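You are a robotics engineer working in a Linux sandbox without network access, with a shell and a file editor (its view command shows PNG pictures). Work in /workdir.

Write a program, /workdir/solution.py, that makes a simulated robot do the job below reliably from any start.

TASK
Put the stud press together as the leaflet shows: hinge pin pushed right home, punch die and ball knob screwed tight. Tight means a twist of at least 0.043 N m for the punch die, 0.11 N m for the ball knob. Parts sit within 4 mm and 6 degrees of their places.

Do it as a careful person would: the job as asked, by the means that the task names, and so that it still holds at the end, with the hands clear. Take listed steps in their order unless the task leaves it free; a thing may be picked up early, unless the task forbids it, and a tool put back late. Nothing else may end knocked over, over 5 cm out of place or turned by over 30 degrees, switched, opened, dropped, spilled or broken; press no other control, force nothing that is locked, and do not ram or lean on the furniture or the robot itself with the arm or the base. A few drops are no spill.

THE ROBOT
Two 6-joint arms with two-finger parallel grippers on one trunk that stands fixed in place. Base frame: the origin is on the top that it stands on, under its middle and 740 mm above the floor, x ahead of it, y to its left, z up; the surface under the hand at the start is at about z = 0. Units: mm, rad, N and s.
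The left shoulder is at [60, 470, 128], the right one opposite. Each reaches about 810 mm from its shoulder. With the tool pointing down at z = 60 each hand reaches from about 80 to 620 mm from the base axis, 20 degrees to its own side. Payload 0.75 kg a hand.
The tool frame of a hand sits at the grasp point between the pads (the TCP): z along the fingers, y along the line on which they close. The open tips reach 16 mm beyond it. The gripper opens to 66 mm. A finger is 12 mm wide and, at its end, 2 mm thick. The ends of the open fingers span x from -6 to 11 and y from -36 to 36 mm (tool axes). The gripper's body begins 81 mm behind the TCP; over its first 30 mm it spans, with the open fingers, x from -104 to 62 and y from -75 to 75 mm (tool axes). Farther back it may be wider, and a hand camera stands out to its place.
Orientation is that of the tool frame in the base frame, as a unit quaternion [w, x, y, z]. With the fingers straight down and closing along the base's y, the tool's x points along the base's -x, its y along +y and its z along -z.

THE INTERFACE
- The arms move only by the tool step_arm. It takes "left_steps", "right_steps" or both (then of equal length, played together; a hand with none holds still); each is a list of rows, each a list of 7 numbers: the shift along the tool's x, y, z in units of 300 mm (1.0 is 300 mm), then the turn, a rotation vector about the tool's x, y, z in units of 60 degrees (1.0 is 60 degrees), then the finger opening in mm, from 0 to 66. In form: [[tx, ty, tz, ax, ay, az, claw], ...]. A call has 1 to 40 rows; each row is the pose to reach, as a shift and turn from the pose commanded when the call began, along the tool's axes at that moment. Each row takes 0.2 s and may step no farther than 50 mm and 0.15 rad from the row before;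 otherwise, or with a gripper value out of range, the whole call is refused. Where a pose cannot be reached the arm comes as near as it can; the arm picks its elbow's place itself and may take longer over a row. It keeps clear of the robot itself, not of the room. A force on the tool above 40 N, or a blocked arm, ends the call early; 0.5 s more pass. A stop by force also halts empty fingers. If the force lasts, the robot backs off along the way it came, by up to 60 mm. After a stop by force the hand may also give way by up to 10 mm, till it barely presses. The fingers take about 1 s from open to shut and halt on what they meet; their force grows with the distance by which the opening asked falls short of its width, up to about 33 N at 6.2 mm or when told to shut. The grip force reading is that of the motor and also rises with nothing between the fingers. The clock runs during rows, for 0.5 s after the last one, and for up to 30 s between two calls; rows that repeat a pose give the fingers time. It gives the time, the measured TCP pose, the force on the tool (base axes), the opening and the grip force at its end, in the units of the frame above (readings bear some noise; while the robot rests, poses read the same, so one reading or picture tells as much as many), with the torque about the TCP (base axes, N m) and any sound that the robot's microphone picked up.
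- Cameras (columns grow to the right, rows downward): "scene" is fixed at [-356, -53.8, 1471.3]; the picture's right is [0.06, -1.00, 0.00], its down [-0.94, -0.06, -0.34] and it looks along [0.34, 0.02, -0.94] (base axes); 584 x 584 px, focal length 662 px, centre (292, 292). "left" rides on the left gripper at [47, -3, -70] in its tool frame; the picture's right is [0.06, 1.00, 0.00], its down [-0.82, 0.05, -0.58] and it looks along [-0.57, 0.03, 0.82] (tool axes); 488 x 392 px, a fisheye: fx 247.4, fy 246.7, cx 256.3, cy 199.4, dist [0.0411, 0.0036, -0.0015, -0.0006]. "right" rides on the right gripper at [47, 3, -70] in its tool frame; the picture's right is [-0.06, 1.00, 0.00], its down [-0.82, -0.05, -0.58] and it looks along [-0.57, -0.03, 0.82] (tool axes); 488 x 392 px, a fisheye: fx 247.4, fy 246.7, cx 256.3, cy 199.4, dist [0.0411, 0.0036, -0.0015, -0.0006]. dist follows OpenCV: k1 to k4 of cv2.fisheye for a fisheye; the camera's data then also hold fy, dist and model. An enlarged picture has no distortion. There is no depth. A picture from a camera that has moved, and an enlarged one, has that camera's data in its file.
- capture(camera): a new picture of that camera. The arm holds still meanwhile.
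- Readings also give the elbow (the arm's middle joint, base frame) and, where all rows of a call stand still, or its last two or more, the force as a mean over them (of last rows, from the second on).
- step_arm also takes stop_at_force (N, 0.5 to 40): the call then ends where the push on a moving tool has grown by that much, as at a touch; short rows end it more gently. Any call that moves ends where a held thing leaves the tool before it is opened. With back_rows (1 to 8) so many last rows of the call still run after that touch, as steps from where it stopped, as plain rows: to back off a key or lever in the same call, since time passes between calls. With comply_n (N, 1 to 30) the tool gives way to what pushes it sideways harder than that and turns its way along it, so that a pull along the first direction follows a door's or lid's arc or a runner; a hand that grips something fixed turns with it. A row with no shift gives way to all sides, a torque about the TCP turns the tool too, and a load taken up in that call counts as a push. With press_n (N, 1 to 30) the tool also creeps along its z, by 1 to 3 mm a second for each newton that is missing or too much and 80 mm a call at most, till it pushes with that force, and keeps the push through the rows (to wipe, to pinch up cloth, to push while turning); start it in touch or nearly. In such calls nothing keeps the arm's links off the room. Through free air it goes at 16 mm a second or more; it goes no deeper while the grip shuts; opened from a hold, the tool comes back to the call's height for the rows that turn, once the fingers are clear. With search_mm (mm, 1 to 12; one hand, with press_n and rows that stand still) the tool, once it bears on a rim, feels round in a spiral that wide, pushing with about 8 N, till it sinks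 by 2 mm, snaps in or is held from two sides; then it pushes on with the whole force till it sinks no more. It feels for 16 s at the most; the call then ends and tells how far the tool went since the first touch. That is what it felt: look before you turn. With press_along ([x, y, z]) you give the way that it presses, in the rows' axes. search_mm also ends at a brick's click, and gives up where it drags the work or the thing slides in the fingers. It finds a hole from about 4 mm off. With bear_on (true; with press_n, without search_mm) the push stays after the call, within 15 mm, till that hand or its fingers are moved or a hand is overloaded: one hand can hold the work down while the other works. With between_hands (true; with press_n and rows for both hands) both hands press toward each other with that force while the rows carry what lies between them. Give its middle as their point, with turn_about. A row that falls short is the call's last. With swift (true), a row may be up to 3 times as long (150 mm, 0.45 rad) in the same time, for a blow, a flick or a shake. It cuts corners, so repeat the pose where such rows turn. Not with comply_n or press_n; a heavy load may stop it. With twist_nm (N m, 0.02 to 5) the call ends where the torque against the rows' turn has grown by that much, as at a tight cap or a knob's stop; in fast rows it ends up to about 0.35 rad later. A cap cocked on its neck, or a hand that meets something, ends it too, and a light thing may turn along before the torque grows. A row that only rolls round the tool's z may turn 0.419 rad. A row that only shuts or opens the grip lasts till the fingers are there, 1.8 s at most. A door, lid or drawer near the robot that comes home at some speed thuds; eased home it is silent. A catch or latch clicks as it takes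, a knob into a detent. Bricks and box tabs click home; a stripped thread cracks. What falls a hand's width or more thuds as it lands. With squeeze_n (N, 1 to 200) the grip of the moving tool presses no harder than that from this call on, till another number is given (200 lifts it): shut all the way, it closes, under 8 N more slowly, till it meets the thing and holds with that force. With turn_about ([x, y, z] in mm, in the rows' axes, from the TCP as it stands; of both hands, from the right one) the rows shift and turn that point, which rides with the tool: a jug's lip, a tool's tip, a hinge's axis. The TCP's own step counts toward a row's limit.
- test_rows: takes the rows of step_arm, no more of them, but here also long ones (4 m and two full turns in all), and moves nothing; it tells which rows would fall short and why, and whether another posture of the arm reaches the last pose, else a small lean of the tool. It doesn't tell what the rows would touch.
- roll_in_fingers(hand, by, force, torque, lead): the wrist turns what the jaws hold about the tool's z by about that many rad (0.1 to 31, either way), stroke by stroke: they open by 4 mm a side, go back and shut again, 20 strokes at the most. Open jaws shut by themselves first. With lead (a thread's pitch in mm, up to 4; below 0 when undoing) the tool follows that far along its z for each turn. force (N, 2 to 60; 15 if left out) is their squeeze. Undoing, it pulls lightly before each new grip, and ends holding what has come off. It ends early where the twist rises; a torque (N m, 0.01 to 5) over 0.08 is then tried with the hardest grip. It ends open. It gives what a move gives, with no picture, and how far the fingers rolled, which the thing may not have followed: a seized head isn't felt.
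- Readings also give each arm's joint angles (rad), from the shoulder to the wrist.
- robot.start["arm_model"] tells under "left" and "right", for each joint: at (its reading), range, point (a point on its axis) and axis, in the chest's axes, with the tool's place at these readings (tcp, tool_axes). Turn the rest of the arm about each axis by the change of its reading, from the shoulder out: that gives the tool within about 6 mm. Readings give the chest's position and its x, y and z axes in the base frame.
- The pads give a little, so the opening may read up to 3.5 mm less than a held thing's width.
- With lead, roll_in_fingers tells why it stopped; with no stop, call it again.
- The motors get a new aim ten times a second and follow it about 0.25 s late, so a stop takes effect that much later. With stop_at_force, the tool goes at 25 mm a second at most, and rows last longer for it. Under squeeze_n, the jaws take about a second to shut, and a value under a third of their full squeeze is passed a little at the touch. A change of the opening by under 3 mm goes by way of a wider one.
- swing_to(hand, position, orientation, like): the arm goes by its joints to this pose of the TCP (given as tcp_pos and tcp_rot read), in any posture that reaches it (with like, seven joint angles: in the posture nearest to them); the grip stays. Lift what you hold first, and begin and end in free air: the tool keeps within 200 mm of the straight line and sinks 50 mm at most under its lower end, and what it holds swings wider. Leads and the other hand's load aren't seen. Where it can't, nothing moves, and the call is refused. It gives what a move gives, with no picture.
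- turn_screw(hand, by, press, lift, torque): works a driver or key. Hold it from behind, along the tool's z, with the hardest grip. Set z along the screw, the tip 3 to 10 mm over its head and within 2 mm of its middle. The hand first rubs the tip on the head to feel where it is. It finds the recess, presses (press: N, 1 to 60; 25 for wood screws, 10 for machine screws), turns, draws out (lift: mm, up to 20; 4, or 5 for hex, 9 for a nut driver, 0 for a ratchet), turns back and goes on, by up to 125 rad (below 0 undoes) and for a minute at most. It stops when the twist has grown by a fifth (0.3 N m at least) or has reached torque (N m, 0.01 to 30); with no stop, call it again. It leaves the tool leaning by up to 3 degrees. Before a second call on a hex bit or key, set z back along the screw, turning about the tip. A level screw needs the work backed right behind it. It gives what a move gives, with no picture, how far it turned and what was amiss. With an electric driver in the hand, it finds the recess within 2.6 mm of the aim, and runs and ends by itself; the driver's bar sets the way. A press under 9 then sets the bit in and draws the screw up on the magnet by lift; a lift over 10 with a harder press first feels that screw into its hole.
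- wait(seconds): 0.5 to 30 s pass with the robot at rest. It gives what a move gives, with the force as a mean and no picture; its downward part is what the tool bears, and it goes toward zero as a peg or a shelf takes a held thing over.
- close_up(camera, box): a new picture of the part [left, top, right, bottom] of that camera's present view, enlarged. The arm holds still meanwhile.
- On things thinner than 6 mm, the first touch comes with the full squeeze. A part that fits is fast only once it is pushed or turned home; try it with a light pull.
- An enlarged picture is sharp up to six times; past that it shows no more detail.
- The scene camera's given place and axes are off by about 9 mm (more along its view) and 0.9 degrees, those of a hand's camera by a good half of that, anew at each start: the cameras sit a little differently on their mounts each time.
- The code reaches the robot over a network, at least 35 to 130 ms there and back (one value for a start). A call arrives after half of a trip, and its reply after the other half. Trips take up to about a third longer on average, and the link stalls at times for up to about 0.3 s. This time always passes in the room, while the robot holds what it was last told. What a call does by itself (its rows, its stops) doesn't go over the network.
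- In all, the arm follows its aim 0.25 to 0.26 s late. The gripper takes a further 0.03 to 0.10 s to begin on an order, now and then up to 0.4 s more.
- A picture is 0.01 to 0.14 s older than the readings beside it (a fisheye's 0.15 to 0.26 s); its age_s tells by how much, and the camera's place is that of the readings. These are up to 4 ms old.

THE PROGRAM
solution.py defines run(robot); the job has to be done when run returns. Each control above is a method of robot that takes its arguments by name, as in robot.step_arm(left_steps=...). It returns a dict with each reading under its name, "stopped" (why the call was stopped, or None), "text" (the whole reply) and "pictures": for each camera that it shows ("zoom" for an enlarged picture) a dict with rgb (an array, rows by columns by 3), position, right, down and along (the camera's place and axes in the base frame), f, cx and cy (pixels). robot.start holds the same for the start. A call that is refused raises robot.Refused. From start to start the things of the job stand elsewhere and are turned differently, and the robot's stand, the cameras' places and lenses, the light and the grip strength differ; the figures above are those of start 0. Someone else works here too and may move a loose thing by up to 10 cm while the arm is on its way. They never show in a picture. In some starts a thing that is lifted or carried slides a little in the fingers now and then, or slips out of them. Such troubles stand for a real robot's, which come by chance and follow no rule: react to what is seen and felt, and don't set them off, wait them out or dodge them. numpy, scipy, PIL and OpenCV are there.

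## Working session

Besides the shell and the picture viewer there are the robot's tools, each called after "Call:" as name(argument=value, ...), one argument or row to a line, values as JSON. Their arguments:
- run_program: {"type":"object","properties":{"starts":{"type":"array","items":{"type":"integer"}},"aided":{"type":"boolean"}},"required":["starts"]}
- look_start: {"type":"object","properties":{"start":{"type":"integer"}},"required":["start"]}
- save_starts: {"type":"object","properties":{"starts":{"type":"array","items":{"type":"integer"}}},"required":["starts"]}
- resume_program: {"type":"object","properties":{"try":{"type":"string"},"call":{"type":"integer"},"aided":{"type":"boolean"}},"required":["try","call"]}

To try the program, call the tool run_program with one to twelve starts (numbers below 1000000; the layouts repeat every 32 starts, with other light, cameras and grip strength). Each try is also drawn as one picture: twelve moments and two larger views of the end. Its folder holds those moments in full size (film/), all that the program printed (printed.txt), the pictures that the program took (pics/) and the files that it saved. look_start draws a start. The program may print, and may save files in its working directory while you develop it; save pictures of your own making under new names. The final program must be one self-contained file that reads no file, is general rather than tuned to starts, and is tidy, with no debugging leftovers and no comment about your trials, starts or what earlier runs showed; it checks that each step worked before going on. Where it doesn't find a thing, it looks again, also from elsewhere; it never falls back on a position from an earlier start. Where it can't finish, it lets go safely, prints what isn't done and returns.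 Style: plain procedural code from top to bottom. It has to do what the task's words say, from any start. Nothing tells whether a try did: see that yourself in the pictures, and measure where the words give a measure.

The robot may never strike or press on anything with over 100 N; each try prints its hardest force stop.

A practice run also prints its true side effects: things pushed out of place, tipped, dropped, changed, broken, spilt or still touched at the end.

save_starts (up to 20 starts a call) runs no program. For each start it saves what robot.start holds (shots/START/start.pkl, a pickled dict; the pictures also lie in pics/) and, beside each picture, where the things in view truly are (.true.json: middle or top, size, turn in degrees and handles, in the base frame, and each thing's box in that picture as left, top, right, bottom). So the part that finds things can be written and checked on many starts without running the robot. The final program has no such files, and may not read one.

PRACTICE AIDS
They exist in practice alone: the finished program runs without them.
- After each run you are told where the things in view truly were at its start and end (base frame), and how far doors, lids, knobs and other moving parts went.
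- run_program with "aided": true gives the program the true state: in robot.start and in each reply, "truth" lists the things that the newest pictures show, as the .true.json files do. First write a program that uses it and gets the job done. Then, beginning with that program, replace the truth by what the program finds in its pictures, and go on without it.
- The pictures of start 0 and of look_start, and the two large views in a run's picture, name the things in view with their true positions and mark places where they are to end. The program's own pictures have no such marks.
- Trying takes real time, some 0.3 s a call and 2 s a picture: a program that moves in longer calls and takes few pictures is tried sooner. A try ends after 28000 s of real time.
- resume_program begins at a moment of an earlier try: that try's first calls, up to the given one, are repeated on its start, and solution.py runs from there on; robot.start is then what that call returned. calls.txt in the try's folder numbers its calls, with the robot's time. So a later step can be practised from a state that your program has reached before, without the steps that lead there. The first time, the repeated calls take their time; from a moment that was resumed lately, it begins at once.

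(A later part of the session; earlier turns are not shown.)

```bash
cd /workdir && cat src/f_motion.py
```

```text
# ---------------------------------------------------------------- moving

class Setback(Exception):
    """A step did not work out."""


link = SimpleNamespace(robot=None, dice=np.random.default_rng(0))


def take_readings(reply):
    for hand, arm in arms.items():
        arm.q = motor_angles(hand, reply)
        arm.goal = getattr(arm, "goal", arm.q)
        arm.gap, arm.squeeze = reply[hand + "_finger_gap"], reply[hand + "_finger_force"]
        arm.force, arm.torque = np.array(reply[hand + "_contact_force"]), np.array(reply[hand + "_torque"])
    return reply


def send(hand, rows, **options):
    """Moves one arm, and makes sure that both hands still have what they held."""
    reply, mover = take_readings(link.robot.step_arm(**{hand + "_steps": rows}, **options)), arms[hand]
    if reply["stopped"]:
        mover.goal, mover.play = mover.q, np.zeros(6)
    for side, arm in arms.items():
        told = side == hand and "left the tool" in (reply["stopped"] or "")
        if arm.held and (told or arm.gap < arm.width - 5):
            name, arm.held = arm.held, None
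            mover.goal = mover.goal if reply["stopped"] else mover.q
            mislaid[name] = tool_pose(side) @ arm.grip
            raise Setback(f"the {name} slipped out of the {side} hand")
    return reply


def give(hand, q):
    """How far each joint sags under the arm's weight, and half the width of the band in which friction holds it."""
    elbow, wrist, T = arm_points(hand, q)
    fore, tool = unit(wrist - elbow), T[:3, 2]
    wrist_loads = -np.cross([fore, unit(np.cross(fore, tool)), tool], 6.4 * tool - 1.6 * T[:3, 0])[:, 2]
    elbow, wrist, tip = (np.array([elbow, wrist, T[:3, 3]]) - SHOULDER[hand]) @ heading(q[0]) / 1000
    upper, lower = 0.7 * elbow + 1.2 * wrist + 0.5 * tip, 1.2 * wrist + 0.5 * tip - 1.7 * elbow
    sag = np.array([0, 24 * upper, 20 * lower, *wrist_loads])
    band = np.array([5.0, 3.0 + 10 * abs(upper), 4.8 + 6 * abs(lower), 3.0, 2.6, 5.0])
    return sag / 1000, band * arms[hand].drag / 1000


def motor_aim(hand, q, play):
    """What the motors must be told, to stand at q with their friction taken up by so much."""
    sag, band = give(hand, q)
    return q - sag + play * band


def rows_between(start, poses, opening):
    steps = inv(start) @ poses
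    return np.column_stack([steps[:, :3, 3] / 300, rotvec(steps) / (60 * DEG), [opening] * len(steps)]).tolist()


def drive(hand, path, opening=None, rest=0, lean=False, **options):
    """Leads the motors through the postures of `path`, one a row, making up for each joint's sag and friction.

    The path counts from where the arm stands; with `lean`, from where it was last sent,
    so that a push on something stays on.
    """
    arm = arms[hand]
    arm.opening = float(np.clip(arm.opening if opening is None else opening, 0, 66))
    if not lean:
        arm.play = np.clip(arm.play + 0.6 * (arm.goal - arm.q) / give(hand, arm.q)[1], -1, 1)
        arm.goal = arm.q
    aims, play, path = [motor_aim(hand, arm.goal, arm.play)], arm.play, list(path) or [arm.goal if lean else arm.q]
    for q in path + path[-1:] * rest:
        play, arm.goal = np.clip(play + (q - arm.goal) / 5e-4, -1, 1), q
        aim = motor_aim(hand, q, play)
        step = offset(ideal_pose(hand, aims[-1]), ideal_pose(hand, aim))
        aims += list(np.linspace(aims[-1], aim, int(max(norm(step[:3]) / 46, norm(step[3:]) / 0.138)) + 2)[1:])
    arm.play, arm.swing, poses = play, play - arm.play, ideal_pose(hand, np.array(aims))
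    for first in range(0, len(poses) - 1, 40):
        reply = send(hand, rows_between(poses[first], poses[first + 1:first + 41], arm.opening), **options)
        if reply["stopped"]:
            break
    return reply


def relax(hand):
    """Takes the strain off the arm without moving it: each motor aims at the middle of its friction."""
    arm = arms[hand]
    poses = ideal_pose(hand, np.linspace(motor_aim(hand, arm.goal, arm.play), motor_aim(hand, arm.q, 0), 3))
    arm.goal, arm.play = arm.q, np.zeros(6)
    send(hand, rows_between(poses[0], poses[1:], arm.opening))


def pushing(hand, T, force, point):
    """The posture to aim at, so that the soft arm has its tool at T and pushes with this force (N) at this point."""
    q = exact_joints(hand, T)
    rates = carry(point - T[:3, 3]) @ chain_pose(hand, q, arms[hand].errors)[1][:, JOINT_LINKS]
    return q + force @ rates[:3] / 1000 / STIFFNESS


def load_of(hand):
    return (arms[hand].held, arms[hand].grip) if arms[hand].held else None


def paced(hand, corners, solids):
    """Rows along straight lines in joint space that start and end gently and pass the solids slowly."""
    fine = np.vstack([corners[:1]] + [np.linspace(a, b, 41)[1:] for a, b in zip(corners, corners[1:])])
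    poses = ideal_pose(hand, fine)
    steps = offset(poses[:-1], poses[1:])
    cost = np.max([norm(steps[:, :3]) / 38, norm(steps[:, 3:]) / 0.115, np.abs(np.diff(fine, axis=0)).max(1) / 0.17], 0)
    cost *= 1 + 2 * ramp(clearance(hand, fine[1:], solids, load=load_of(hand)), 30, 12)
    done = np.append(0, np.cumsum(cost + 1e-9))
    count = int(done[-1] + 2.2)
    speed = np.minimum(np.minimum(np.arange(count) + 1, count - np.arange(count)) / 2.5, 1)
    marks = np.cumsum(speed) / speed.sum() * done[-1]
    return np.stack([np.interp(marks, done, column) for column in fine.T], 1)


def side_step(hand, q):
    """A random posture near q, mostly higher up or drawn back."""
    dice, T = link.dice, ideal_pose(hand, q)
    kind, size = dice.integers(5), dice.uniform(0.3, 1.5)
    if kind == 0:
        return ideal_joints(hand, moved(back(T, 50 * size), z=dice.uniform(0, 30)))
    if kind == 1:
        return ideal_joints(hand, moved(T, *size * dice.normal((0, 0, 60), 30)))
    if kind == 2:
        return q + size * dice.normal((0, -0.15, 0, 0, 0, 0), 0.04)
    if kind == 3:
        return q + size * dice.normal((0, -0.1, 0, 0, 0, 0), (0.12, 0.12, 0.15, 0.3, 0.3, 0.5))
    return q + (dice.uniform(JOINT_LOW, JOINT_HIGH) - q) * 0.3 * size


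def find_route(hand, start, end, solids):
    """Corners of a way through joint space that keeps clear of the solids, or None."""
    room = min(joint_room(hand, start), 0) - 0.03
    ends = clearance(hand, [start, end], solids, load=load_of(hand))
    scale, margin = np.array([600, 600, 500, 220, 220, 110]), 22

    def free(a, b):
        q = np.linspace(a, b, int(norm((b - a) * scale) / 16) + 2)
        need = [gap - 2 + 0.004 * margin * np.maximum(norm((q - tip) * scale) - 25, 0) for gap, tip in zip(ends, (start, end))]
        need = np.minimum(np.minimum(*need), margin)
        return np.all(joint_room(hand, q) > room) and all(
            np.all(clearance(hand, q[part], solids, load=load_of(hand)) > need[part])
            for part in (slice(None, None, -4), slice(None)))

    if free(start, end):
        return [start, end]
    trees = [[[start]], [[end]]]
    for count in range(900):
        margin = 22 - count / 75
        grown, facing = trees[count % 2], trees[1 - count % 2]
        base = grown[link.dice.integers(len(grown))]
        q = side_step(hand, base[-1])
        if free(base[-1], q):
            grown.append(base + [q])
            for branch in sorted(facing, key=lambda way: norm((way[-1] - q) * scale))[:2]:
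                if free(q, branch[-1]):
                    route = grown[-1] + branch[::-1]
                    route = route[::-1] if count % 2 else route
                    for i in range(len(route) - 2, 0, -1):
                        if free(route[i - 1], route[i + 1]):
                            del route[i]
                    return route
    return None


def go_to_best(hand, poses, cost, skip=(), opening=None, rest=0):
    """Travels through free air to the cheapest pose that there is a way to, and tells which it was."""
    solids = surroundings(hand, skip)
    arms[hand].opening = arms[hand].opening if opening is None else opening
    for i in np.argsort(cost)[:5]:
        route = np.isfinite(cost[i]) and find_route(hand, arms[hand].q, exact_joints(hand, poses[i]), solids)
        if route:
            reply = drive(hand, paced(hand, np.array(route), solids), rest=rest)
            if reply["stopped"]:
                raise Setback(f"the {hand} arm was stopped on its way: {reply['stopped']}")
            return i
    raise Setback(f"the {hand} arm has no free way")


def travel(hand, target, **options):
    go_to_best(hand, [target], [0], **options)


def line(hand, start, end, step, pivot=np.eye(4)):
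    """Postures in which a point of the tool goes straight from one pose to another."""
    a, b = start @ pivot, end @ pivot
    d = offset(a, b)
    count = int(max(norm(d[:3]) / step, norm(d[3:]) / min(0.1, step / 150))) + 1
    return [exact_joints(hand, between(a, b, (k + 1) / count) @ inv(pivot)) for k in range(count)]


def slide(hand, target, step=10.0, lean=False, pivot=np.eye(4), **options):
    """Goes straight to a pose, by so many mm a row."""
    start = tool_pose(hand, arms[hand].goal if lean else None)
    return drive(hand, line(hand, start, target, step, pivot), lean=lean, **options)


def settle(hand, target, within=0.8, tries=6, weights=(1, 1, 1), pivot=np.eye(4)):
    """Corrects the arm until a point of the tool rests at the target, leaving alone the joints that are right.

    From how far a joint falls short where it turns back, its friction is learnt.
    """
    arm = arms[hand]
    aim = exact_joints(hand, target)
    for left in range(tries, -1, -1):
        reached, rates = chain_pose(hand, arm.q, arm.errors)
        miss = offset(reached @ pivot, target @ pivot)
        there = norm(miss[:3] * weights) < within and norm(miss[3:]) < 0.012 * max(within, 1)
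        if there or not left:
            return there
        if norm(miss[:3]) > 6 or norm(miss[3:]) > 0.025 * max(within, 1):
            slide(hand, target, 4, pivot=pivot)
            continue
        rates = carry(reached[:3, :3] @ pivot[:3, 3]) @ rates[:, JOINT_LINKS] * np.append(weights, [60] * 3)[:, None]
        moving = np.abs(aim - arm.q) * norm(rates.T) > np.array([2.0, 2.0, 1.6, 0, 0, 0]) * within
        step = np.zeros(6)
        step[moving] = np.linalg.lstsq(rates[:, moving], rates @ (aim - arm.q), rcond=0.05)[0]
        step[np.abs(step) * norm(rates.T) < 0.3 * within] = 0
        drive(hand, np.linspace(arm.q, arm.q + np.clip(step, -0.06, 0.06), 3)[1:])
        short = np.clip((arm.goal - arm.q) / give(hand, arm.q)[1], -1, 1)
        arm.drag = np.clip(arm.drag * (1 + 0.12 * arm.swing * short), 0.5, 1.4)


def set_fingers(hand, opening, lean=False, **options):
    return drive(hand, [], opening, rest=2, lean=lean, **options)


def roll(hand, angle, step=0.4, **options):
    """Turns the wrist alone, by so many rad a row."""
    arm, count = arms[hand], min(int(abs(angle) / step) + 1, 40)
    rows = [[0, 0, 0, 0, 0, angle * (k + 1) / count / (60 * DEG), arm.opening] for k in range(count)]
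    reply = send(hand, rows, **options)
    if not reply["stopped"]:
        arm.goal, arm.play[5] = arm.goal + angle * np.eye(6)[5], 0
    return reply


def moved(T, x=0.0, y=0.0, z=0.0):
    """T shifted along the base's axes."""
    return shift(x, y, z) @ T


def back(T, distance):
    """T drawn back along its own z."""
    return T @ shift(0, 0, -distance)


def posture_cost(hand, q):
    """Grows toward the ends of the joints' ranges, a straight wrist and a stretched arm."""
    room = joint_room(hand, q)
    cost = 12 * ramp(room, 0.35, 0) ** 2 + 6 * ramp(q[..., 4], 0.7, 0.2) + 4 * ramp(q[..., 2], 1.2, 0.5)
    return np.where(room > 0, cost + 0.4 * np.abs(q[..., 3]) + 0.2 * np.abs(q[..., 5]), np.inf)


def rate_poses(hand, poses, solids, opening=None, load=None, want=15.0, need=2.0):
    """The cost of each row of poses that the arm has to pass in turn; infinite where it cannot."""
    q = rough_joints(hand, poses)
    cost = posture_cost(hand, q).max(1)
    cost[np.abs(np.diff(q, axis=1)).max((1, 2), initial=0) > 1.5] = np.inf
    cost[back(poses, HAND_LENGTH)[..., 2, 3].min(1) < 70] = np.inf
    gap = np.full(len(q), 30.0)
    for k in range(q.shape[1]):
        i = np.flatnonzero(np.isfinite(cost) & (gap > need))
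        if len(i):
            gap[i] = np.minimum(gap[i], clearance(hand, q[i, k], solids, opening, load))
    return np.where(gap > need, cost + 20 * ramp(gap, want, need) ** 2, np.inf)


def circle(hand, tool, axis, radius):
    """Leads the tool once round a small circle about the axis, and back to its middle."""
    spokes = (aimed(axis, (0.3, 0.5, 0.7)) @ SPINS[::3])[:, :3, 0]
    path = [exact_joints(hand, moved(tool, *radius * spoke)) for spoke in [*spokes, spokes[0], np.zeros(3)]]
    drive(hand, path, lean=True)


def park(hand):
    side = np.sign(SHOULDER[hand][1])
    spot_ = aimed(-EZ, -heading(-0.5 * side), (270, 360 * side, 300))
    if norm((spot_ - tool_pose(hand))[:3, 3]) > 25:
        travel(hand, spot_)


def park_both():
    for hand in HANDS:
        park(hand)


def nearer_hand(point):
    return min(HANDS, key=lambda hand: norm(SHOULDER[hand] - point))
```

```bash
cd /workdir && cat src/g_sight.py
```

```text
# ---------------------------------------------------------------- looking, and learning the arms' errors

CAMERA = shift(47, 0, -70) @ turn(EY, -35 * DEG) @ turn(EZ, np.pi / 2)
ARM_NOISE = np.diag([0.25] * 3 + [0.0012] * 3) ** 2
survey = SimpleNamespace(sightings=[], stands=[], doubt=np.diag(np.tile(ARM_DOUBT, 2) ** 2))


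def as_view(hand, picture):
    """A picture with the posture in which it was taken."""
    arm = arms[hand]
    told = pose(np.stack([picture["right"], picture["down"], picture["along"]], 1), picture["position"])
    lens = {key: picture[key] for key in ("f", "fy", "cx", "cy", "dist", "model") if key in picture}
    if not hasattr(arm, "mount"):
        arm.mount = inv(ideal_pose(hand, arm.q)) @ pose(rotation(rotvec(told)), told[:3, 3])
        arm.lens, arm.size = lens, np.array(picture["rgb"].shape[1::-1])
    return dict(rgb=balanced(picture["rgb"], arm.greens), lens=lens, hand=hand, q=arm.q, gap=arm.gap)


def snap(hand):
    return as_view(hand, link.robot.capture(camera=hand)["pictures"][hand])


def zoom(hand, points, radius):
    """An enlarged picture of the balls round the points."""
    arm = arms[hand]
    X = apply(inv(tool_pose(hand) @ mount_pose(hand)), np.atleast_2d(points))
    uv, reach = project(dict(lens=arm.lens), X), arm.lens["f"] * radius / norm(X)[:, None]
    low, high = (uv - reach).min(0), (uv + reach).max(0)
    half = np.clip(max(high - low) / 2, 42, 190)
    middle = np.clip((low + high) / 2, half, arm.size - half)
    box = np.round([*middle - half, *middle + half]).tolist()
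    return as_view(hand, link.robot.close_up(camera=hand, box=box)["pictures"]["zoom"])


def mount_pose(hand):
    return nudge(arms[hand].mount, arms[hand].errors[-6:])


def camera_pose(view):
    return tool_pose(view["hand"], view["q"]) @ mount_pose(view["hand"])


def camera_rates(view, point):
    """The camera's pose, and how each of the arm's errors moves a point that it sees."""
    T, rates = chain_pose(view["hand"], view["q"], arms[view["hand"]].errors)
    camera = T @ mount_pose(view["hand"])
    from_camera = carry(point - camera[:3, 3])
    rates = np.hstack([carry(point - T[:3, 3]) @ rates, from_camera @ np.kron(np.eye(2), T[:3, :3])])
    both = np.zeros((6, len(survey.doubt)))
    first = HANDS.index(view["hand"]) * len(ARM_DOUBT)
    both[:, first:first + len(ARM_DOUBT)] = rates
    return camera, both, from_camera @ ARM_NOISE @ from_camera.T


def stand_rates(index):
    """How x, y and yaw of one of the frame's stands move it."""
    rates = np.zeros((6, len(survey.doubt)))
    rates[[0, 1, 5], 2 * len(ARM_DOUBT) + 3 * index + np.arange(3)] = 1
    return rates


def new_stand(T, mm, rad):
    """Notes that the frame now stands near T."""
    survey.stands.append(np.array([T[0, 3], T[1, 3], azimuth(T[:3, 0])]))
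    survey.doubt = np.pad(survey.doubt, (0, 3))
    survey.doubt[-3:, -3:] = np.diag([mm, mm, rad]) ** 2
    note_frame(standing(T[0, 3], T[1, 3], 0, azimuth(T[:3, 0])))


def adjust():
    """Finds the errors of both arms and the frame's stands that explain all sightings best."""
    belief = 1 / np.append(np.tile(ARM_DOUBT, 2), [100, 100, 1] * len(survey.stands)) ** 2
    for _ in range(4):
        A = np.diag(belief)
        b = -belief * np.pad(np.append(*(arms[hand].errors for hand in HANDS)), (0, 3 * len(survey.stands)))
        for seen in survey.sightings:
            x, y, yaw = survey.stands[seen["stand"]]
            T = standing(x, y, 0, yaw)
            camera, rates, noise = camera_rates(seen, T[:3, 3])
            rates = stand_rates(seen["stand"]) - rates
            miss = offset(T, camera @ seen["pose"])
            weight = np.linalg.solve(np.eye(6) + seen["gained"] @ noise, seen["gained"])
            weight = weight / (1 + seen.get("misfit", 0) / 30)
            A, b = A + rates.T @ weight @ rates, b + rates.T @ weight @ miss
            seen["terms"] = rates, miss, weight
        survey.doubt = np.linalg.inv(A)
        step = survey.doubt @ b
        for seen in survey.sightings:
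            rates, miss, weight = seen.pop("terms")
            seen["misfit"] = (miss - rates @ step) @ weight @ (miss - rates @ step)
        for hand, part in zip(HANDS, step[:2 * len(ARM_DOUBT)].reshape(2, -1)):
            arms[hand].errors = arms[hand].errors + part
        survey.stands = list(survey.stands + step[2 * len(ARM_DOUBT):].reshape(-1, 3))
    x, y, yaw = survey.stands[-1]
    note_frame(standing(x, y, 0, yaw))


def screens(view, skip=()):
    """What may hide a thing in the view: the fingers, what they hold, the other arm and the known things."""
    arm, solids = arms[view["hand"]], finger_solids(view["gap"])
    if arm.held and arm.held not in skip:
        solids += placed(MODELS[arm.held]["solids"], arm.grip)
    solids = placed(solids, tool_pose(view["hand"], view["q"])) + ROOM[2:]
    for name, T in world.items():
        if name not in skip:
            solids += placed(MODELS[name]["solids"], T)
    return solids + arm_solids(other(view["hand"]), skip)


def outline_score(view, camera, tinted, model, T, shifts, reach):
    """For T moved by each shift: how much more of the tint lies just inside its outline than outside."""
    points, _, out = contour(model, apply(inv(T), camera[:3, 3]))
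    every = len(points) // 100 + 1
    points, out = apply(T, points[::every]), out[::every] @ T[:3, :3].T
    sides = points + shifts[:, None] + np.reshape([-reach, reach], (2, 1, 1, 1)) * out
    uv = project(view, apply(inv(camera), sides.reshape(-1, 3)).reshape(sides.shape))
    inside, outside = sample(tinted, uv)
    return np.mean((inside - outside) * in_picture(view, uv[1]), -1)


def grid(span, pitch, T=np.eye(4), levels=(0,)):
    """Shifts that cover a square in the xy plane of T, at each of the levels."""
    steps = np.arange(-(span // pitch), span // pitch + 1) * pitch
    return np.stack(np.meshgrid(steps, steps, levels), -1).reshape(-1, 3) @ T[:3, :3].T


def facing(camera, point):
    """A pose whose xy plane lies across the camera's line of sight to the point."""
    return aimed(point - camera[:3, 3], (0.3, 0.5, 0.7))


def outline_search(view, model, guesses, span):
    """Each guess shifted over the table to where its outline suits the model's tint best; the best first."""
    camera, tinted = camera_pose(view), cv2.GaussianBlur(model["tint"](view["rgb"]), (0, 0), 2.0)
    found = []
    for T in guesses:
        for shifts, reach in ((grid(span, 10), 6.3), (grid(16, 4), 4.3)):
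            scores = outline_score(view, camera, tinted, model, T, shifts, reach)
            T = moved(T, *shifts[scores.argmax()])
        found.append((scores.max(), T))
    return [T for _, T in sorted(found, key=lambda item: -item[0])]


def fit_frame(view, T):
    """Fits the frame's outline in the view, starting from T. Returns a sighting."""
    camera, rates, noise = camera_rates(view, T[:3, 3])
    rates = stand_rates(len(survey.stands) - 1) - rates
    doubt = 2 * (rates @ survey.doubt @ rates.T + noise)
    middle = apply(T, (-40, 0, 100))
    spread = np.sqrt(np.trace((carry(middle - T[:3, 3]) @ doubt @ carry(middle - T[:3, 3]).T)[:3, :3]))
    if spread > 4:
        shifts = grid(min(2 * spread, 45), 3, facing(camera, middle))
        tinted = cv2.GaussianBlur(blue(view["rgb"]), (0, 0), 1.5)
        T = moved(T, *shifts[outline_score(view, camera, tinted, FRAME_OUTLINE, T, shifts, 4).argmax()])
    reaches = [reach for reach in (11, 8, 6, 6, 4) if reach < 2 * spread + 3] + [3, 2.5, 1.5]
    T, gained, share = fit_edges([view], [camera], [screens(view, ["frame"])], FRAME_OUTLINE, T, doubt, reaches)
    miss = offset(world["frame"], T)
    surprise = miss @ gained @ np.linalg.solve(np.eye(6) + doubt @ gained, miss)
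    return dict(hand=view["hand"], q=view["q"], pose=inv(camera) @ T, gained=gained, share=share,
                stand=len(survey.stands) - 1, good=share > 0.6 and surprise < 25)


def sight_frame(view):
    """Learns from the frame's outline in the view. Tells whether it was where it should be."""
    seen = fit_frame(view, world["frame"])
    if seen["good"]:
        survey.sightings.append(seen)
        adjust()
    return seen["good"]


def search_frame(view, guesses, span):
    """Looks for the frame round the guesses and, if it is there, takes that as its stand."""
    new_stand(guesses[0], 20, 0.12)
    fits = []
    for T in outline_search(view, FRAME_OUTLINE, guesses, span)[:6]:
        world["frame"] = T
        fits.append((fit_frame(view, T), T))
    seen, T = max(fits, key=lambda fit: fit[0]["share"] * fit[0]["good"])
    survey.stands[-1][:] = T[0, 3], T[1, 3], azimuth(T[:3, 0])
    if seen["good"] and seen["share"] > 0.7:
        survey.sightings.append(seen)
        adjust()
        return True
    del world["frame"]
    return False


def viewpoints(hand, target, distances, elevations, count=300, above=6.0):
    """Random tool poses whose camera shows the target so many degrees above its axis, and what each costs."""
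    dice = link.dice
    rise = dice.uniform(*elevations, count) * DEG
    away = heading(dice.uniform(-np.pi, np.pi, count)) * np.cos(rise)[:, None] + np.outer(np.sin(rise), EZ)
    away[:, :2] += 0.3 * unit(SHOULDER[hand] - target)[..., :2] * np.cos(rise)[:, None]
    eyes = target + unit(away) * dice.uniform(*distances, (count, 1))
    poses = aimed(target - eyes, dice.normal(size=(count, 3)), eyes) @ turn(EX, -above * DEG) @ inv(CAMERA)
    cost = rate_poses(hand, poses[:, None], surroundings(hand), load=load_of(hand), want=30, need=20)
    cost += 1.5 * np.abs(rough_joints(hand, poses) - arms[hand].q).max(1)
    return poses[np.isfinite(cost)], cost[np.isfinite(cost)]


def study_frame(hand, count):
    """Looks at the frame from the sides that tell most about the arm's errors. Tells how often it fitted."""
    fitted = 0
    for _ in range(count):
        middle = apply(world["frame"], (-40, 0, 100))
        poses, cost = viewpoints(hand, middle, (230, 300), (10, 65))
        for i, T in enumerate(poses):
            _, rates, noise = camera_rates(dict(hand=hand, q=rough_joints(hand, T)), middle)
            rates = stand_rates(len(survey.stands) - 1) - rates
            cost[i] -= 2.5 * np.linalg.slogdet(rates @ survey.doubt @ rates.T + 2 * noise)[1]
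        go_to_best(hand, poses, cost, rest=2)
        fitted += sight_frame(snap(hand))
    return fitted


def find_frame(hand):
    """Looks at the middle of the table, from one side after another, until the frame is found."""
    world.pop("frame", None)
    guesses = standing(200, 0, 0, np.arange(0, 360, 10) * DEG) @ inv(FRAME_MIDDLE)
    for _ in range(6):
        go_to_best(hand, *viewpoints(hand, np.array([200, 0, 90]), (330, 380), (30, 50)), rest=2)
        if search_frame(snap(hand), guesses, 140):
            return
    raise Setback("the frame was not found")


def find_leaflet():
    """Finds the leaflet's stand, so that the arms can keep clear of it."""
    model, guesses = MODELS["leaflet"], standing(350, 0, 0, np.arange(-20, 21, 4) * DEG)
    doubt, earlier = np.diag([10, 10, 1, 0.005, 0.005, 0.05]) ** 2, []
    for hand in HANDS * 3:
        poses, cost = viewpoints(hand, np.array([400, 0, 120]), (400, 480), (30, 60), 600, 12)
        go_to_best(hand, poses, cost + 0.05 * np.abs((poses @ CAMERA)[:, :2, 3] - (80, 0)).sum(1), rest=2)
        view = snap(hand)
        park(hand)
        fits = [fit_edges([view], [camera_pose(view)], [screens(view)], model, T, doubt, (12, 8, 6, 4, 3), 1.5)
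                for T in outline_search(view, model, guesses, 170)[:3]]
        T, _, share = max(fits, key=lambda fit: fit[2])
        if share > 0.6 or share > 0.3 and any(norm(T[:3, 3] - spot_) < 8 for spot_ in earlier):
            world["leaflet"] = T
            return
        earlier.append(T[:3, 3])
    raise Setback("the leaflet was not found")
```

```bash
cd /workdir && cat src/h_search.py
```

```text
# ---------------------------------------------------------------- finding things

CELL = 2.4
PLAN_X, PLAN_Y = np.arange(-140, 520, CELL), np.arange(-520, 520, CELL)
SWEEP_ABOVE, SWEEP_WIDTH = 19.0, 0.48

# The share of its outline that two close views must show for a thing to count as seen.
SURE = {"cup": 0.55, "spring": 0.42, "ram": 0.55, "punch": 0.42, "lever": 0.62, "pin": 0.52, "knob": 0.6,
        "die tray": 0.55, "lever tray": 0.55}


def sight_worth(sight):
    """How much a view is worth for a spot on the table, by its steepness and nearness."""
    return ramp(unit(sight)[..., 2], 0.5, 0.8) * ramp(norm(sight), 560, 300)


def sweep(hand, views, centre, heights):
    """Looks down on the part of the table round the centre that the views show least, at those heights."""
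    spots = np.stack(np.meshgrid(PLAN_X[15:-8:6], PLAN_Y[8:-8:6], heights), -1).reshape(-1, 3)
    solids = ROOM[2:] + [solid for name, T in world.items() for solid in placed(MODELS[name]["solids"], T)]
    spots = spots[distance_to(solids, spots, 10) > 1]
    need = 0.06 + 0.94 * ramp(norm(spots[:, :2] - centre[:2]), 290, 120)
    for view in views:
        camera = camera_pose(view)
        shown = in_picture(view, project(view, apply(inv(camera), spots)), 15)
        shown &= ray_depth(screens(view), camera[:3, 3], spots) > 1
        need *= 1 - 0.75 * shown * sight_worth(camera[:3, 3] - spots)
    targets = spots[link.dice.choice(len(spots), 400, p=need ** 2 / np.sum(need ** 2))]
    poses, cost = viewpoints(hand, targets, (260, 320), (58, 88), 400, SWEEP_ABOVE)
    poses, cost = poses[np.argsort(cost)[:60]], np.sort(cost)[:60]
    axes, gain = poses @ CAMERA @ turn(EX, SWEEP_ABOVE * DEG), []
    for axis in axes:
        X = apply(inv(axis), spots)
        shown = (np.abs(X[:, :2]).max(1) < SWEEP_WIDTH * X[:, 2]) & (ray_depth(solids, axis[:3, 3], spots) > 1)
        gain.append(np.sum(need ** 2 * shown * sight_worth(axis[:3, 3] - spots)))
    best = go_to_best(hand, poses, cost - 25 * np.array(gain) / max(gain, default=1), opening=66, rest=2)
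    views.append(zoom(hand, apply(axes[best], 300 * EZ), 300 * SWEEP_WIDTH))


def unexplained(view, name):
    """A coarse picture of how far the view is free, and a mask without the edges of known things."""
    rows, columns = view["rgb"].shape[:2]
    uv = np.stack(np.meshgrid(np.arange(0, columns, 4), np.arange(0, rows, 4)), -1)
    camera, solids = camera_pose(view), screens(view, [name])
    eye = camera[:3, 3]
    depth = ray_depth(solids, eye, apply(camera, pixel_rays(view, uv).reshape(-1, 3))).reshape(uv.shape[:2])
    heed = np.ones((rows, columns), np.float32)
    for known, T in world.items():
        if known != name:
            points, along, _ = contour(MODELS[known], apply(inv(T), eye))
            shown = ray_depth(solids, eye, apply(T, points)) > 0.98
            strokes = points[shown, None] + np.array([[-2.5], [2.5]]) * along[shown, None]
            strokes = project(view, apply(inv(camera) @ T, strokes))
            cv2.polylines(heed, np.int32(strokes[np.abs(strokes).max((1, 2)) < 999].round()), False, 0, 4)
    return np.minimum(depth, 3000).astype(np.float32), heed


def plan(views, masks, height, colours):
    """What the views agree on at this height: twelve layers of level edges, and one for each colour."""
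    points = np.stack(np.meshgrid(PLAN_X, PLAN_Y, height), -1).reshape(len(PLAN_Y), -1, 3)
    total = np.zeros((12 + len(colours), *points.shape[:2]), np.float32)
    weights = np.full(points.shape[:2], 0.3, np.float32)
    for view, (depth, heed) in zip(views, masks):
        camera = camera_pose(view)
        uv, sight = project(view, apply(inv(camera), points)), camera[:3, 3] - points
        weight = sight_worth(sight) * in_picture(view, uv) * (sample(depth, uv / 4) > norm(sight) - 8)
        rows, columns = np.nonzero(weight)
        if len(rows):
            rows, columns = slice(rows.min(), rows.max() + 1), slice(columns.min(), columns.max() + 1)
            uv, weight = uv[rows, columns], weight[rows, columns]
            uv = cv2.warpAffine(uv, 2 * np.eye(2, 3), (2 * uv.shape[1], 2 * len(uv)), borderMode=cv2.BORDER_REPLICATE)
            rgb = sample(cv2.blur(view["rgb"], (3, 3)), uv)
            total[:12, rows, columns] += edge_layers(rgb, 2, sample(heed, uv))[:, ::2, ::2] * weight
            for layer, (colour, _) in zip(total[12:], colours):
                layer[rows, columns] += colour(rgb[::2, ::2]) * weight
            weights[rows, columns] += weight
    return np.pad(total / weights, ((0, 0), (100, 100), (100, 100)))


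def ground_heights(skip):
    """The height of the known things over each cell of the plan."""
    cells = np.stack(np.meshgrid(PLAN_X, PLAN_Y, 0), -1).reshape(-1, 3)
    depth = ray_depth(obstacles(skip, False), 1e6 * EZ, cells)
    return np.float32(1e6 * (1 - depth)).reshape(len(PLAN_Y), -1)


def plan_search(name, views, rests, odds, count):
    """The likeliest poses of a thing, each with its score and the odds of its cell.

    Each of its `rests` is a pose and the height of its ground.
    """
    model, masks, plans = MODELS[name], [unexplained(view, name) for view in views], {}
    colours = model.get("colours", [])
    ground, reach = ground_heights([name]), 2 * round(0.6 * model["radius"] / CELL) + 1
    lowest, highest = cv2.erode(ground, np.ones((3, 3))), cv2.dilate(ground, np.ones((reach, reach)))

    def lookup(point, layer):
        height = 4 + 6 * round((point[2] - 4) / 6)
        if height not in plans:
            plans[height] = plan(views, masks, height, colours)
        row, column = 100 + round(point[1] / CELL), 100 + round(point[0] / CELL)
        return plans[height][layer, row:row + len(PLAN_Y), column:column + len(PLAN_X)]

    best, which = np.zeros(ground.shape), np.zeros(ground.shape, int)
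    poses = [(moved(T, z=height), height) for T, height in rests]
    for index, (T, height) in enumerate(poses):
        points, along, out = contour(model, apply(inv(T), 1e5 * EZ))
        zone = np.searchsorted([top for _, top in colours], points[:, 2])
        points, along, out = apply(T, points), along @ T[:3, :3].T, out @ T[:3, :3].T
        keep = np.flatnonzero((np.abs(along[:, 2]) < 0.9) & (points[:, 2] < 110 + height))
        keep = keep[np.argsort(azimuth(points[keep] - points[keep].mean(0)))][::len(keep) // 60 + 1]
        sectors = [np.mean([lookup(points[i], layer_of(out[i])) for i in part], 0) for part in np.array_split(keep, 6)]
        score = np.mean(np.sqrt(np.maximum(sectors, 0)), 0) ** 2
        for k in set(zone[keep]) if colours else ():
            score *= 0.1 + 0.9 * np.mean([lookup(points[i] - 3 * out[i], 12 + k) for i in keep[zone[keep] == k][::3]], 0)
        score *= (lowest < height + 3) & (highest > height - 3)
        which[score > best] = index
        best = np.maximum(best, score)
    peaks = np.argwhere(best >= cv2.dilate(best, np.ones((7, 7))))
    peaks = peaks[np.argsort(-(best * odds)[tuple(peaks.T)])[:count]]
    return [(best[j, i], odds[j, i], moved(poses[which[j, i]][0], PLAN_X[i], PLAN_Y[j])) for j, i in peaks]


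def outline_match(view, camera, solids, model, T, shifts, mm):
    """For T moved by each shift: the sum of the edges within so many mm of its outline, and their count."""
    eye, back = camera[:3, 3], inv(camera)
    scale = min(1.0, round(2 / (mm * pixels_per_mm(view, camera, apply(T, model["middle"]))), 1) or 0.1)
    if scale not in view.setdefault("layers", {}):
        small = cv2.resize(view["rgb"], None, fx=scale, fy=scale, interpolation=cv2.INTER_AREA)
        view["layers"][scale] = edge_layers(small, 2)
    layers = view["layers"][scale]
    points, along, _ = contour(model, apply(inv(T), eye))
    every = len(points) // 120 + 1
    points, along = apply(T, points[::every]), along[::every] @ T[:3, :3].T
    uv = project(view, apply(back, points))
    keep = in_picture(view, uv) & (ray_depth(solids, eye, points) > 0.98)
    layer = (layer_of(project(view, apply(back, points + along)) - uv)[keep] + 6) % 12
    uv = project(view, apply(back, (points[keep] + shifts[:, None]).reshape(-1, 3))).reshape(len(shifts), -1, 2)
    at = np.clip((uv + 0.5) * scale, 0, np.array(layers.shape[:0:-1]) - 1).astype(int)
    return np.sum(layers[layer, at[..., 1], at[..., 0]], 1), keep.sum()


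def home_in(name, views, guesses, shifts, doubt, cameras=None, slack=1.0):
    """Fits a thing in the views, from the best of all guesses and shifts. Returns its pose and the share found."""
    model, cameras = MODELS[name], cameras or [camera_pose(view) for view in views]
    solids, scores = [screens(view, [name]) for view in views], []
    for T in guesses:
        sums, counts = zip(*(outline_match(*seen, model, T, shifts, 1.6) for seen in zip(views, cameras, solids)))
        scores.append(np.sum(sums, 0) / (sum(counts) + 20) * (1 - 0.01 * norm(shifts)))
    order = np.argsort(-np.max(scores, 1))
    starts = [(k, scores[k].argmax()) for k in order[:3]]
    for _ in range(3 * (name in PARTS)):
        apart = norm(shifts[:, None] - shifts[[i for _, i in starts]]).min(1) > 2.4
        starts += [(order[0], np.argmax(np.where(apart, scores[order[0]], -1)))] * int(apart.any())
    fits = [fit_edges(views, cameras, solids, model, moved(guesses[k], *shifts[i]), doubt, (2.5, 1.8, 1.2, 0.8, 0.6),
                      slack, guesses[0]) for k, i in starts]
    T, _, share = max(fits, key=lambda fit: fit[2])
    return T, share


def resting(name, tilt, height, step=360):
    """Poses of a thing tilted about its y with its middle over the origin, turned in steps of so many degrees."""
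    T = turn(EY, tilt * DEG) @ shift(*-MODELS[name]["middle"])
    return list(shift(0, 0, height) @ turn(EZ, np.arange(0, 360, step) * DEG) @ T)


# How each thing rests where it was laid out, on ground of which heights.
RESTS = {"die tray": (list(turn(EZ, np.arange(0, 360, 4) * DEG)), [0]),
         "lever tray": (list(turn(EZ, np.arange(0, 360, 4) * DEG)), [0]),
         "cup": ([shift(0, 0, -15)], [46]), "spring": ([np.eye(4)], [46]), "ram": ([np.eye(4)], [0, 6]),
         "punch": (resting("punch", 180, 15.5), [0, 6]), "lever": (resting("lever", 0, 5, 3), [18]),
         "pin": (resting("pin", 87, 7, 12), [0, 6, 10]), "knob": ([shift(0, 0, 15)], [0, 6])}

# How a part may come to lie when it has fallen, and on what.
FALLEN = {"cup": resting("cup", 90, 11, 15) + resting("cup", 180, 14.4) + [np.eye(4)],
          "spring": resting("spring", 90, 11.1, 15)[:12],
          "ram": resting("ram", 86.4, 11, 6) + resting("ram", 180, 47.9), "punch": resting("punch", 90, 7.6, 15),
          "lever": resting("lever", 180, 5, 3), "pin": [], "knob": []}
GROUNDS = [0, 6, 11, 16, 46]


def uneven(name, T):
    """Tells whether a thing at T may be tilted by what it lies on."""
    return abs(T[2, 2]) < 0.7 if name != "lever" else name in mislaid or abs(T[2, 3] - 23) > 3 or T[2, 2] < 0.999


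def rest_doubt(name, T):
    """How far a thing that was seen roughly may be from where it seemed to be."""
    return np.diag([4, 4, 3, 0.15, 0.15, 0.12] if uneven(name, T) else [4, 4, 1.2, 0.004, 0.004, 0.12]) ** 2


def near_poses(name, T):
    """T and the same turned a little about the thing's middle."""
    middle, large = pose(p=apply(T, MODELS[name]["middle"])), MODELS[name]["radius"] > 80
    yaws = np.array([0, -1, 1]) * (2 if large else 6) if large or uneven(name, T) else (0,)
    tilts = np.array([0, -1, 1]) * (5 if large else 12) if uneven(name, T) else (0,)
    rolls = (0, -20, 20) if large and uneven(name, T) else (0,)
    long = T[:3, :3] @ heading(19 * DEG) if large else T[:3, 2]
    turns = [turn(EZ, yaw * DEG) @ turn(unit(np.cross(EZ, long)), tilt * DEG) @ turn(long, angle * DEG)
             for yaw in yaws for tilt in tilts for angle in rolls]
    return middle @ np.array(turns) @ inv(middle) @ T


def showing(views, name, T, count, least=0.0):
    """The views that show the most of a thing at T, and more than the `least` share of it."""
    rim, worth = apply(T, MODELS[name]["edges"][::len(MODELS[name]["edges"]) // 40 + 1, :3]), []
    for view in views:
        camera = camera_pose(view)
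        shown = in_picture(view, project(view, apply(inv(camera), rim)))
        shown &= ray_depth(screens(view, [name]), camera[:3, 3], rim) > 0.98
        worth.append((shown.mean() > least) * shown.mean() * np.sqrt(pixels_per_mm(view, camera, rim.mean(0))))
    return [views[i] for i in np.argsort(worth)[::-1][:count] if worth[i] > 0.3 * max(worth)]


def round_about(point, near, far):
    """A plan that is 1 near the point and falls to 0 at the distance `far`."""
    return ramp(norm(np.stack(np.meshgrid(PLAN_X, PLAN_Y), -1) - point[:2]), far, near)


def spot(name, views, anyhow, odds):
    """Where the views show a thing, at its usual rest or `anyhow`: the candidates with their scores, the best first.

    The `odds` of the spots that fit badly are lowered, so that others get their turn.
    """
    usual, heights = RESTS[name]
    rests, found = [(T, height) for T in usual for height in heights], []
    if anyhow and name in FALLEN:
        rests += [(T, height) for T in FALLEN[name] + usual * (name != "cup") for height in GROUNDS]
    for score, odd, T in plan_search(name, views, rests, odds, 1 if "tray" in name else 7):
        best, share, middle = showing(views, name, T, 4), 0, apply(T, MODELS[name]["middle"])
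        if score > 0.03 and best:
            T, share = home_in(name, best, near_poses(name, T), grid(4, 1.3), rest_doubt(name, T))
            found.append((odd * score * share ** 3, score, share, T))
        if share < 0.55 and name in PARTS:
            odds *= 1 - 0.2 * round_about(middle, 10, 20)
    return sorted(found, key=lambda item: -item[0])


def go_and_see(hand, points, distances, elevations, skip=(), earlier=(), apart=45, side=None):
    """Takes the camera to where it sees the points best: so many degrees away from the earlier views, or from a side."""
    middle, arm = np.mean(points, 0), arms[hand]
    if not arm.held and clearance(hand, arm.q, surroundings(hand), 66)[0] > 5:
        arm.opening = 66
    poses, cost = viewpoints(hand, middle, distances, elevations, 500 if side is None else 1500, 14)
    eyes, solids = (poses @ CAMERA)[:, :3, 3], surroundings(hand, ["table", *skip])
    for view in earlier:
        along = np.abs(unit(eyes - middle) @ unit(camera_pose(view)[:3, 3] - middle))
        cost += 30 * ramp(np.arccos(along), apart * DEG, 0)
    if side is not None:
        cost += 25 * np.arccos(unit(eyes - middle) @ unit(side))
    order = np.argsort(cost)[:80]
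    hidden = np.array([np.mean(ray_depth(solids, eyes[i], points) < 0.99) for i in order])
    go_to_best(hand, poses[order], cost[order] + 40 * hidden, rest=2)


def two_views(hand, name, T, margin, elevations):
    """Enlarged pictures, from two sides, of a thing at T."""
    model, views = MODELS[name], []
    rim = apply(T, model["edges"][::len(model["edges"]) // 40 + 1, :3])
    middle, radius = apply(T, model["middle"]), model["radius"] + margin
    bare = distance_to(obstacles([name], False), rim, 10) > 2
    rim = rim[bare] if bare.any() else rim
    near = max(165, 1.9 * radius)
    for _ in range(2):
        go_and_see(hand, rim, (near, near + 45), elevations, [name], views)
        views.append(zoom(hand, middle, radius))
    return views


def set_straight(name, T):
    """The pose T, or the upright one where a round part nearly stands on end."""
    if name not in ("cup", "spring", "ram", "punch") or abs(T[2, 2]) < 0.9:
        return T
    middle = MODELS[name]["middle"]
    return aimed(np.sign(T[2, 2]) * EZ, T[:3, 0], apply(T, middle)) @ shift(*-middle)


def stands_out(name, views, T):
    """Tells whether a round part shows edges on all its sides, and not just those of other things."""
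    model, rows = MODELS[name], []
    for view in views:
        camera, solids = camera_pose(view), screens(view, [name])
        doubt, scale = np.diag([1.2] * 3 + [0.03] * 3) ** 2, pixels_per_mm(view, camera, apply(T, model["middle"]))
        seen, _, _ = fit_edges([view], [camera], [solids], model, T, doubt, (1.8, 1.2, 0.8, 0.6))
        miss, rate, sure, uv = edge_terms(view, camera, model, seen, max(2, round(0.7 * scale)), solids)
        if len(miss):
            side = azimuth(rate[:, :3] @ aimed(seen[:3, 3] - camera[:3, 3], seen[:3, 2] + 1e-6)[:3, :3])
            heed = cv2.erode(unexplained(view, name)[1], np.ones((2 * int(2.5 * scale) + 1,) * 2))
            found = (sure > 0.15) & (np.abs(miss) < max(1.2, 0.35 * scale))
            rows.append(np.column_stack([found, np.round(side / (90 * DEG)) % 4, sample(heed, uv)]))
    found, sides, heed = np.vstack(rows or [np.zeros((0, 3))]).T
    shares = sorted(found[sides == side].mean() for side in range(4) if np.sum(sides == side) > 3)
    return sum(shares[:2]) > 0.36 and found @ heed > 0.34 * (heed.sum() + 10)


def look_closely(name, T, album=()):
    """Looks at a loose thing from two sides and notes its pose. Tells whether it was there, near T.

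    The pictures are added to the list `album`.
    """
    T = set_straight(name, T)
    own = name in PARTS and norm((T[:3, 3] - SHOULDER[PARTS[name].hand])[:2]) < 590
    hand = PARTS[name].hand if own else nearer_hand(T[:3, 3])
    park(other(hand))
    views = two_views(hand, name, T, 18, (35, 88))
    album += tuple(views)
    shifts = grid(8, 1.6, levels=(-4, -2, 0, 2, 4)) if name in PARTS else grid(20, 1.6)
    T, share = home_in(name, views, near_poses(name, T), shifts, rest_doubt(name, T))
    there = share > SURE[name] and (name not in PARTS or name == "lever" or stands_out(name, views, T))
    if there:
        world[name] = with_hole(views, T) if name == "knob" else T
    return there


def still_there(name, views):
    """Tells whether the views leave no doubt that a known thing is where it was."""
    T = world[name]
    best = showing(views, name, T, 3, 0.7)
    return not best or home_in(name, best, [T], grid(4, 1.3), rest_doubt(name, T))[1] > 0.4


def seek(hand, names, centre, anyhow=False):
    """Looks over the table round the centre until it has found the things.

    With `anyhow`, they may have fallen, and what else is loose there may have moved too.
    """
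    views, names, odds = [], list(names), {name: 0.4 + 0.6 * round_about(centre, 160, 420) for name in RESTS}
    for count in range(18):
        hand = other(hand) if count in (7, 11, 15) else hand
        park(other(hand))
        sweep(hand, views, centre, [12] + [90] * (count > 2 and "ram" in names and "ram" not in world))
        if anyhow and count in (2, 6):
            gone = [name for name in RESTS if name in world and name not in mounted + names and not still_there(name, views)]
            names = [name for name in gone if "tray" in name] + names
            for name in gone:
                forget(name)
        for name in [name for name in names if name not in world and count >= 2]:
            for _, score, share, T in spot(name, views, anyhow or count >= 7, odds[name])[:2]:
                middle = apply(T, MODELS[name]["middle"])
                if share > 0.6 and score > (0.1 if name == "pin" else 0.15) and ("tray" in name or not (anyhow or count >= 7)):
                    world[name] = T
                    centre = middle if "tray" in name and not anyhow else centre
                elif name in PARTS and share > (0.3 if count >= 6 else 0.45 if count >= 4 else 0.6):
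                    odds[name] *= 1 - 0.7 * round_about(middle, 12, 22)
                    with suppress(Setback):
                        look_closely(name, T, views)
                if name in world:
                    break
            if name not in world and "tray" in name:
                break
        if all(name in world for name in names):
            return park_both()
    raise Setback("not found: " + ", ".join(name for name in names if name not in world))


def find_hole(view, centre, pads=np.zeros(3)):
    """The direction in which the knob's hole opens, or None where the view does not show it.

    Dark patches near the line `pads`, on which the fingers hold it, are their shadows.
    """
    camera, height = camera_pose(view), np.linspace(-1, 1, 4000)
    ways = heading(2.39996 * np.arange(4000)) * np.sqrt(1 - height ** 2)[:, None] + np.outer(height, EZ)
    eye, points = camera[:3, 3], centre + 15 * ways
    uv = project(view, apply(inv(camera), points))
    shown = (np.sum(unit(eye - points) * ways, 1) > 0.3) & in_picture(view, uv) & (np.abs(ways @ pads) < 0.75)
    shown &= ray_depth(screens(view, ["knob"]), eye, points) > 1
    if shown.sum() < 100:
        return None
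    ways, colours = ways[shown], sample(view["rgb"], uv[shown])
    level, apart = colours[:, 0], np.arccos(np.clip(ways @ ways.T, -1, 1)) / DEG
    inside, ring = apart < 13, (apart > 20) & (apart < 27)
    around = np.sort(np.where(ring & (red(colours) > 0.5), level, 1e-3), 1)[:, -36]
    contrast = (1 - inside @ level / inside.sum(1) / around) * (inside.sum(1) > 30)
    if contrast.max() < 0.4:
        return None
    best = contrast.argmax()
    return unit((apart[best] < 24) * ramp(level / around[best], 0.9, 0.7) @ ways)


def with_hole(views, T):
    """The knob's pose T, turned as the views show its hole. A hole that they do not show is underneath."""
    holes = [find_hole(view, T[:3, 3]) for view in views]
    holes = [hole for hole in holes if hole is not None] or [-T[:3, 2] if T[2, 2] > 0.3 else -EZ]
    return aimed(-np.sum(holes, 0), (0.3, 0.5, 0.7), T[:3, 3])
```

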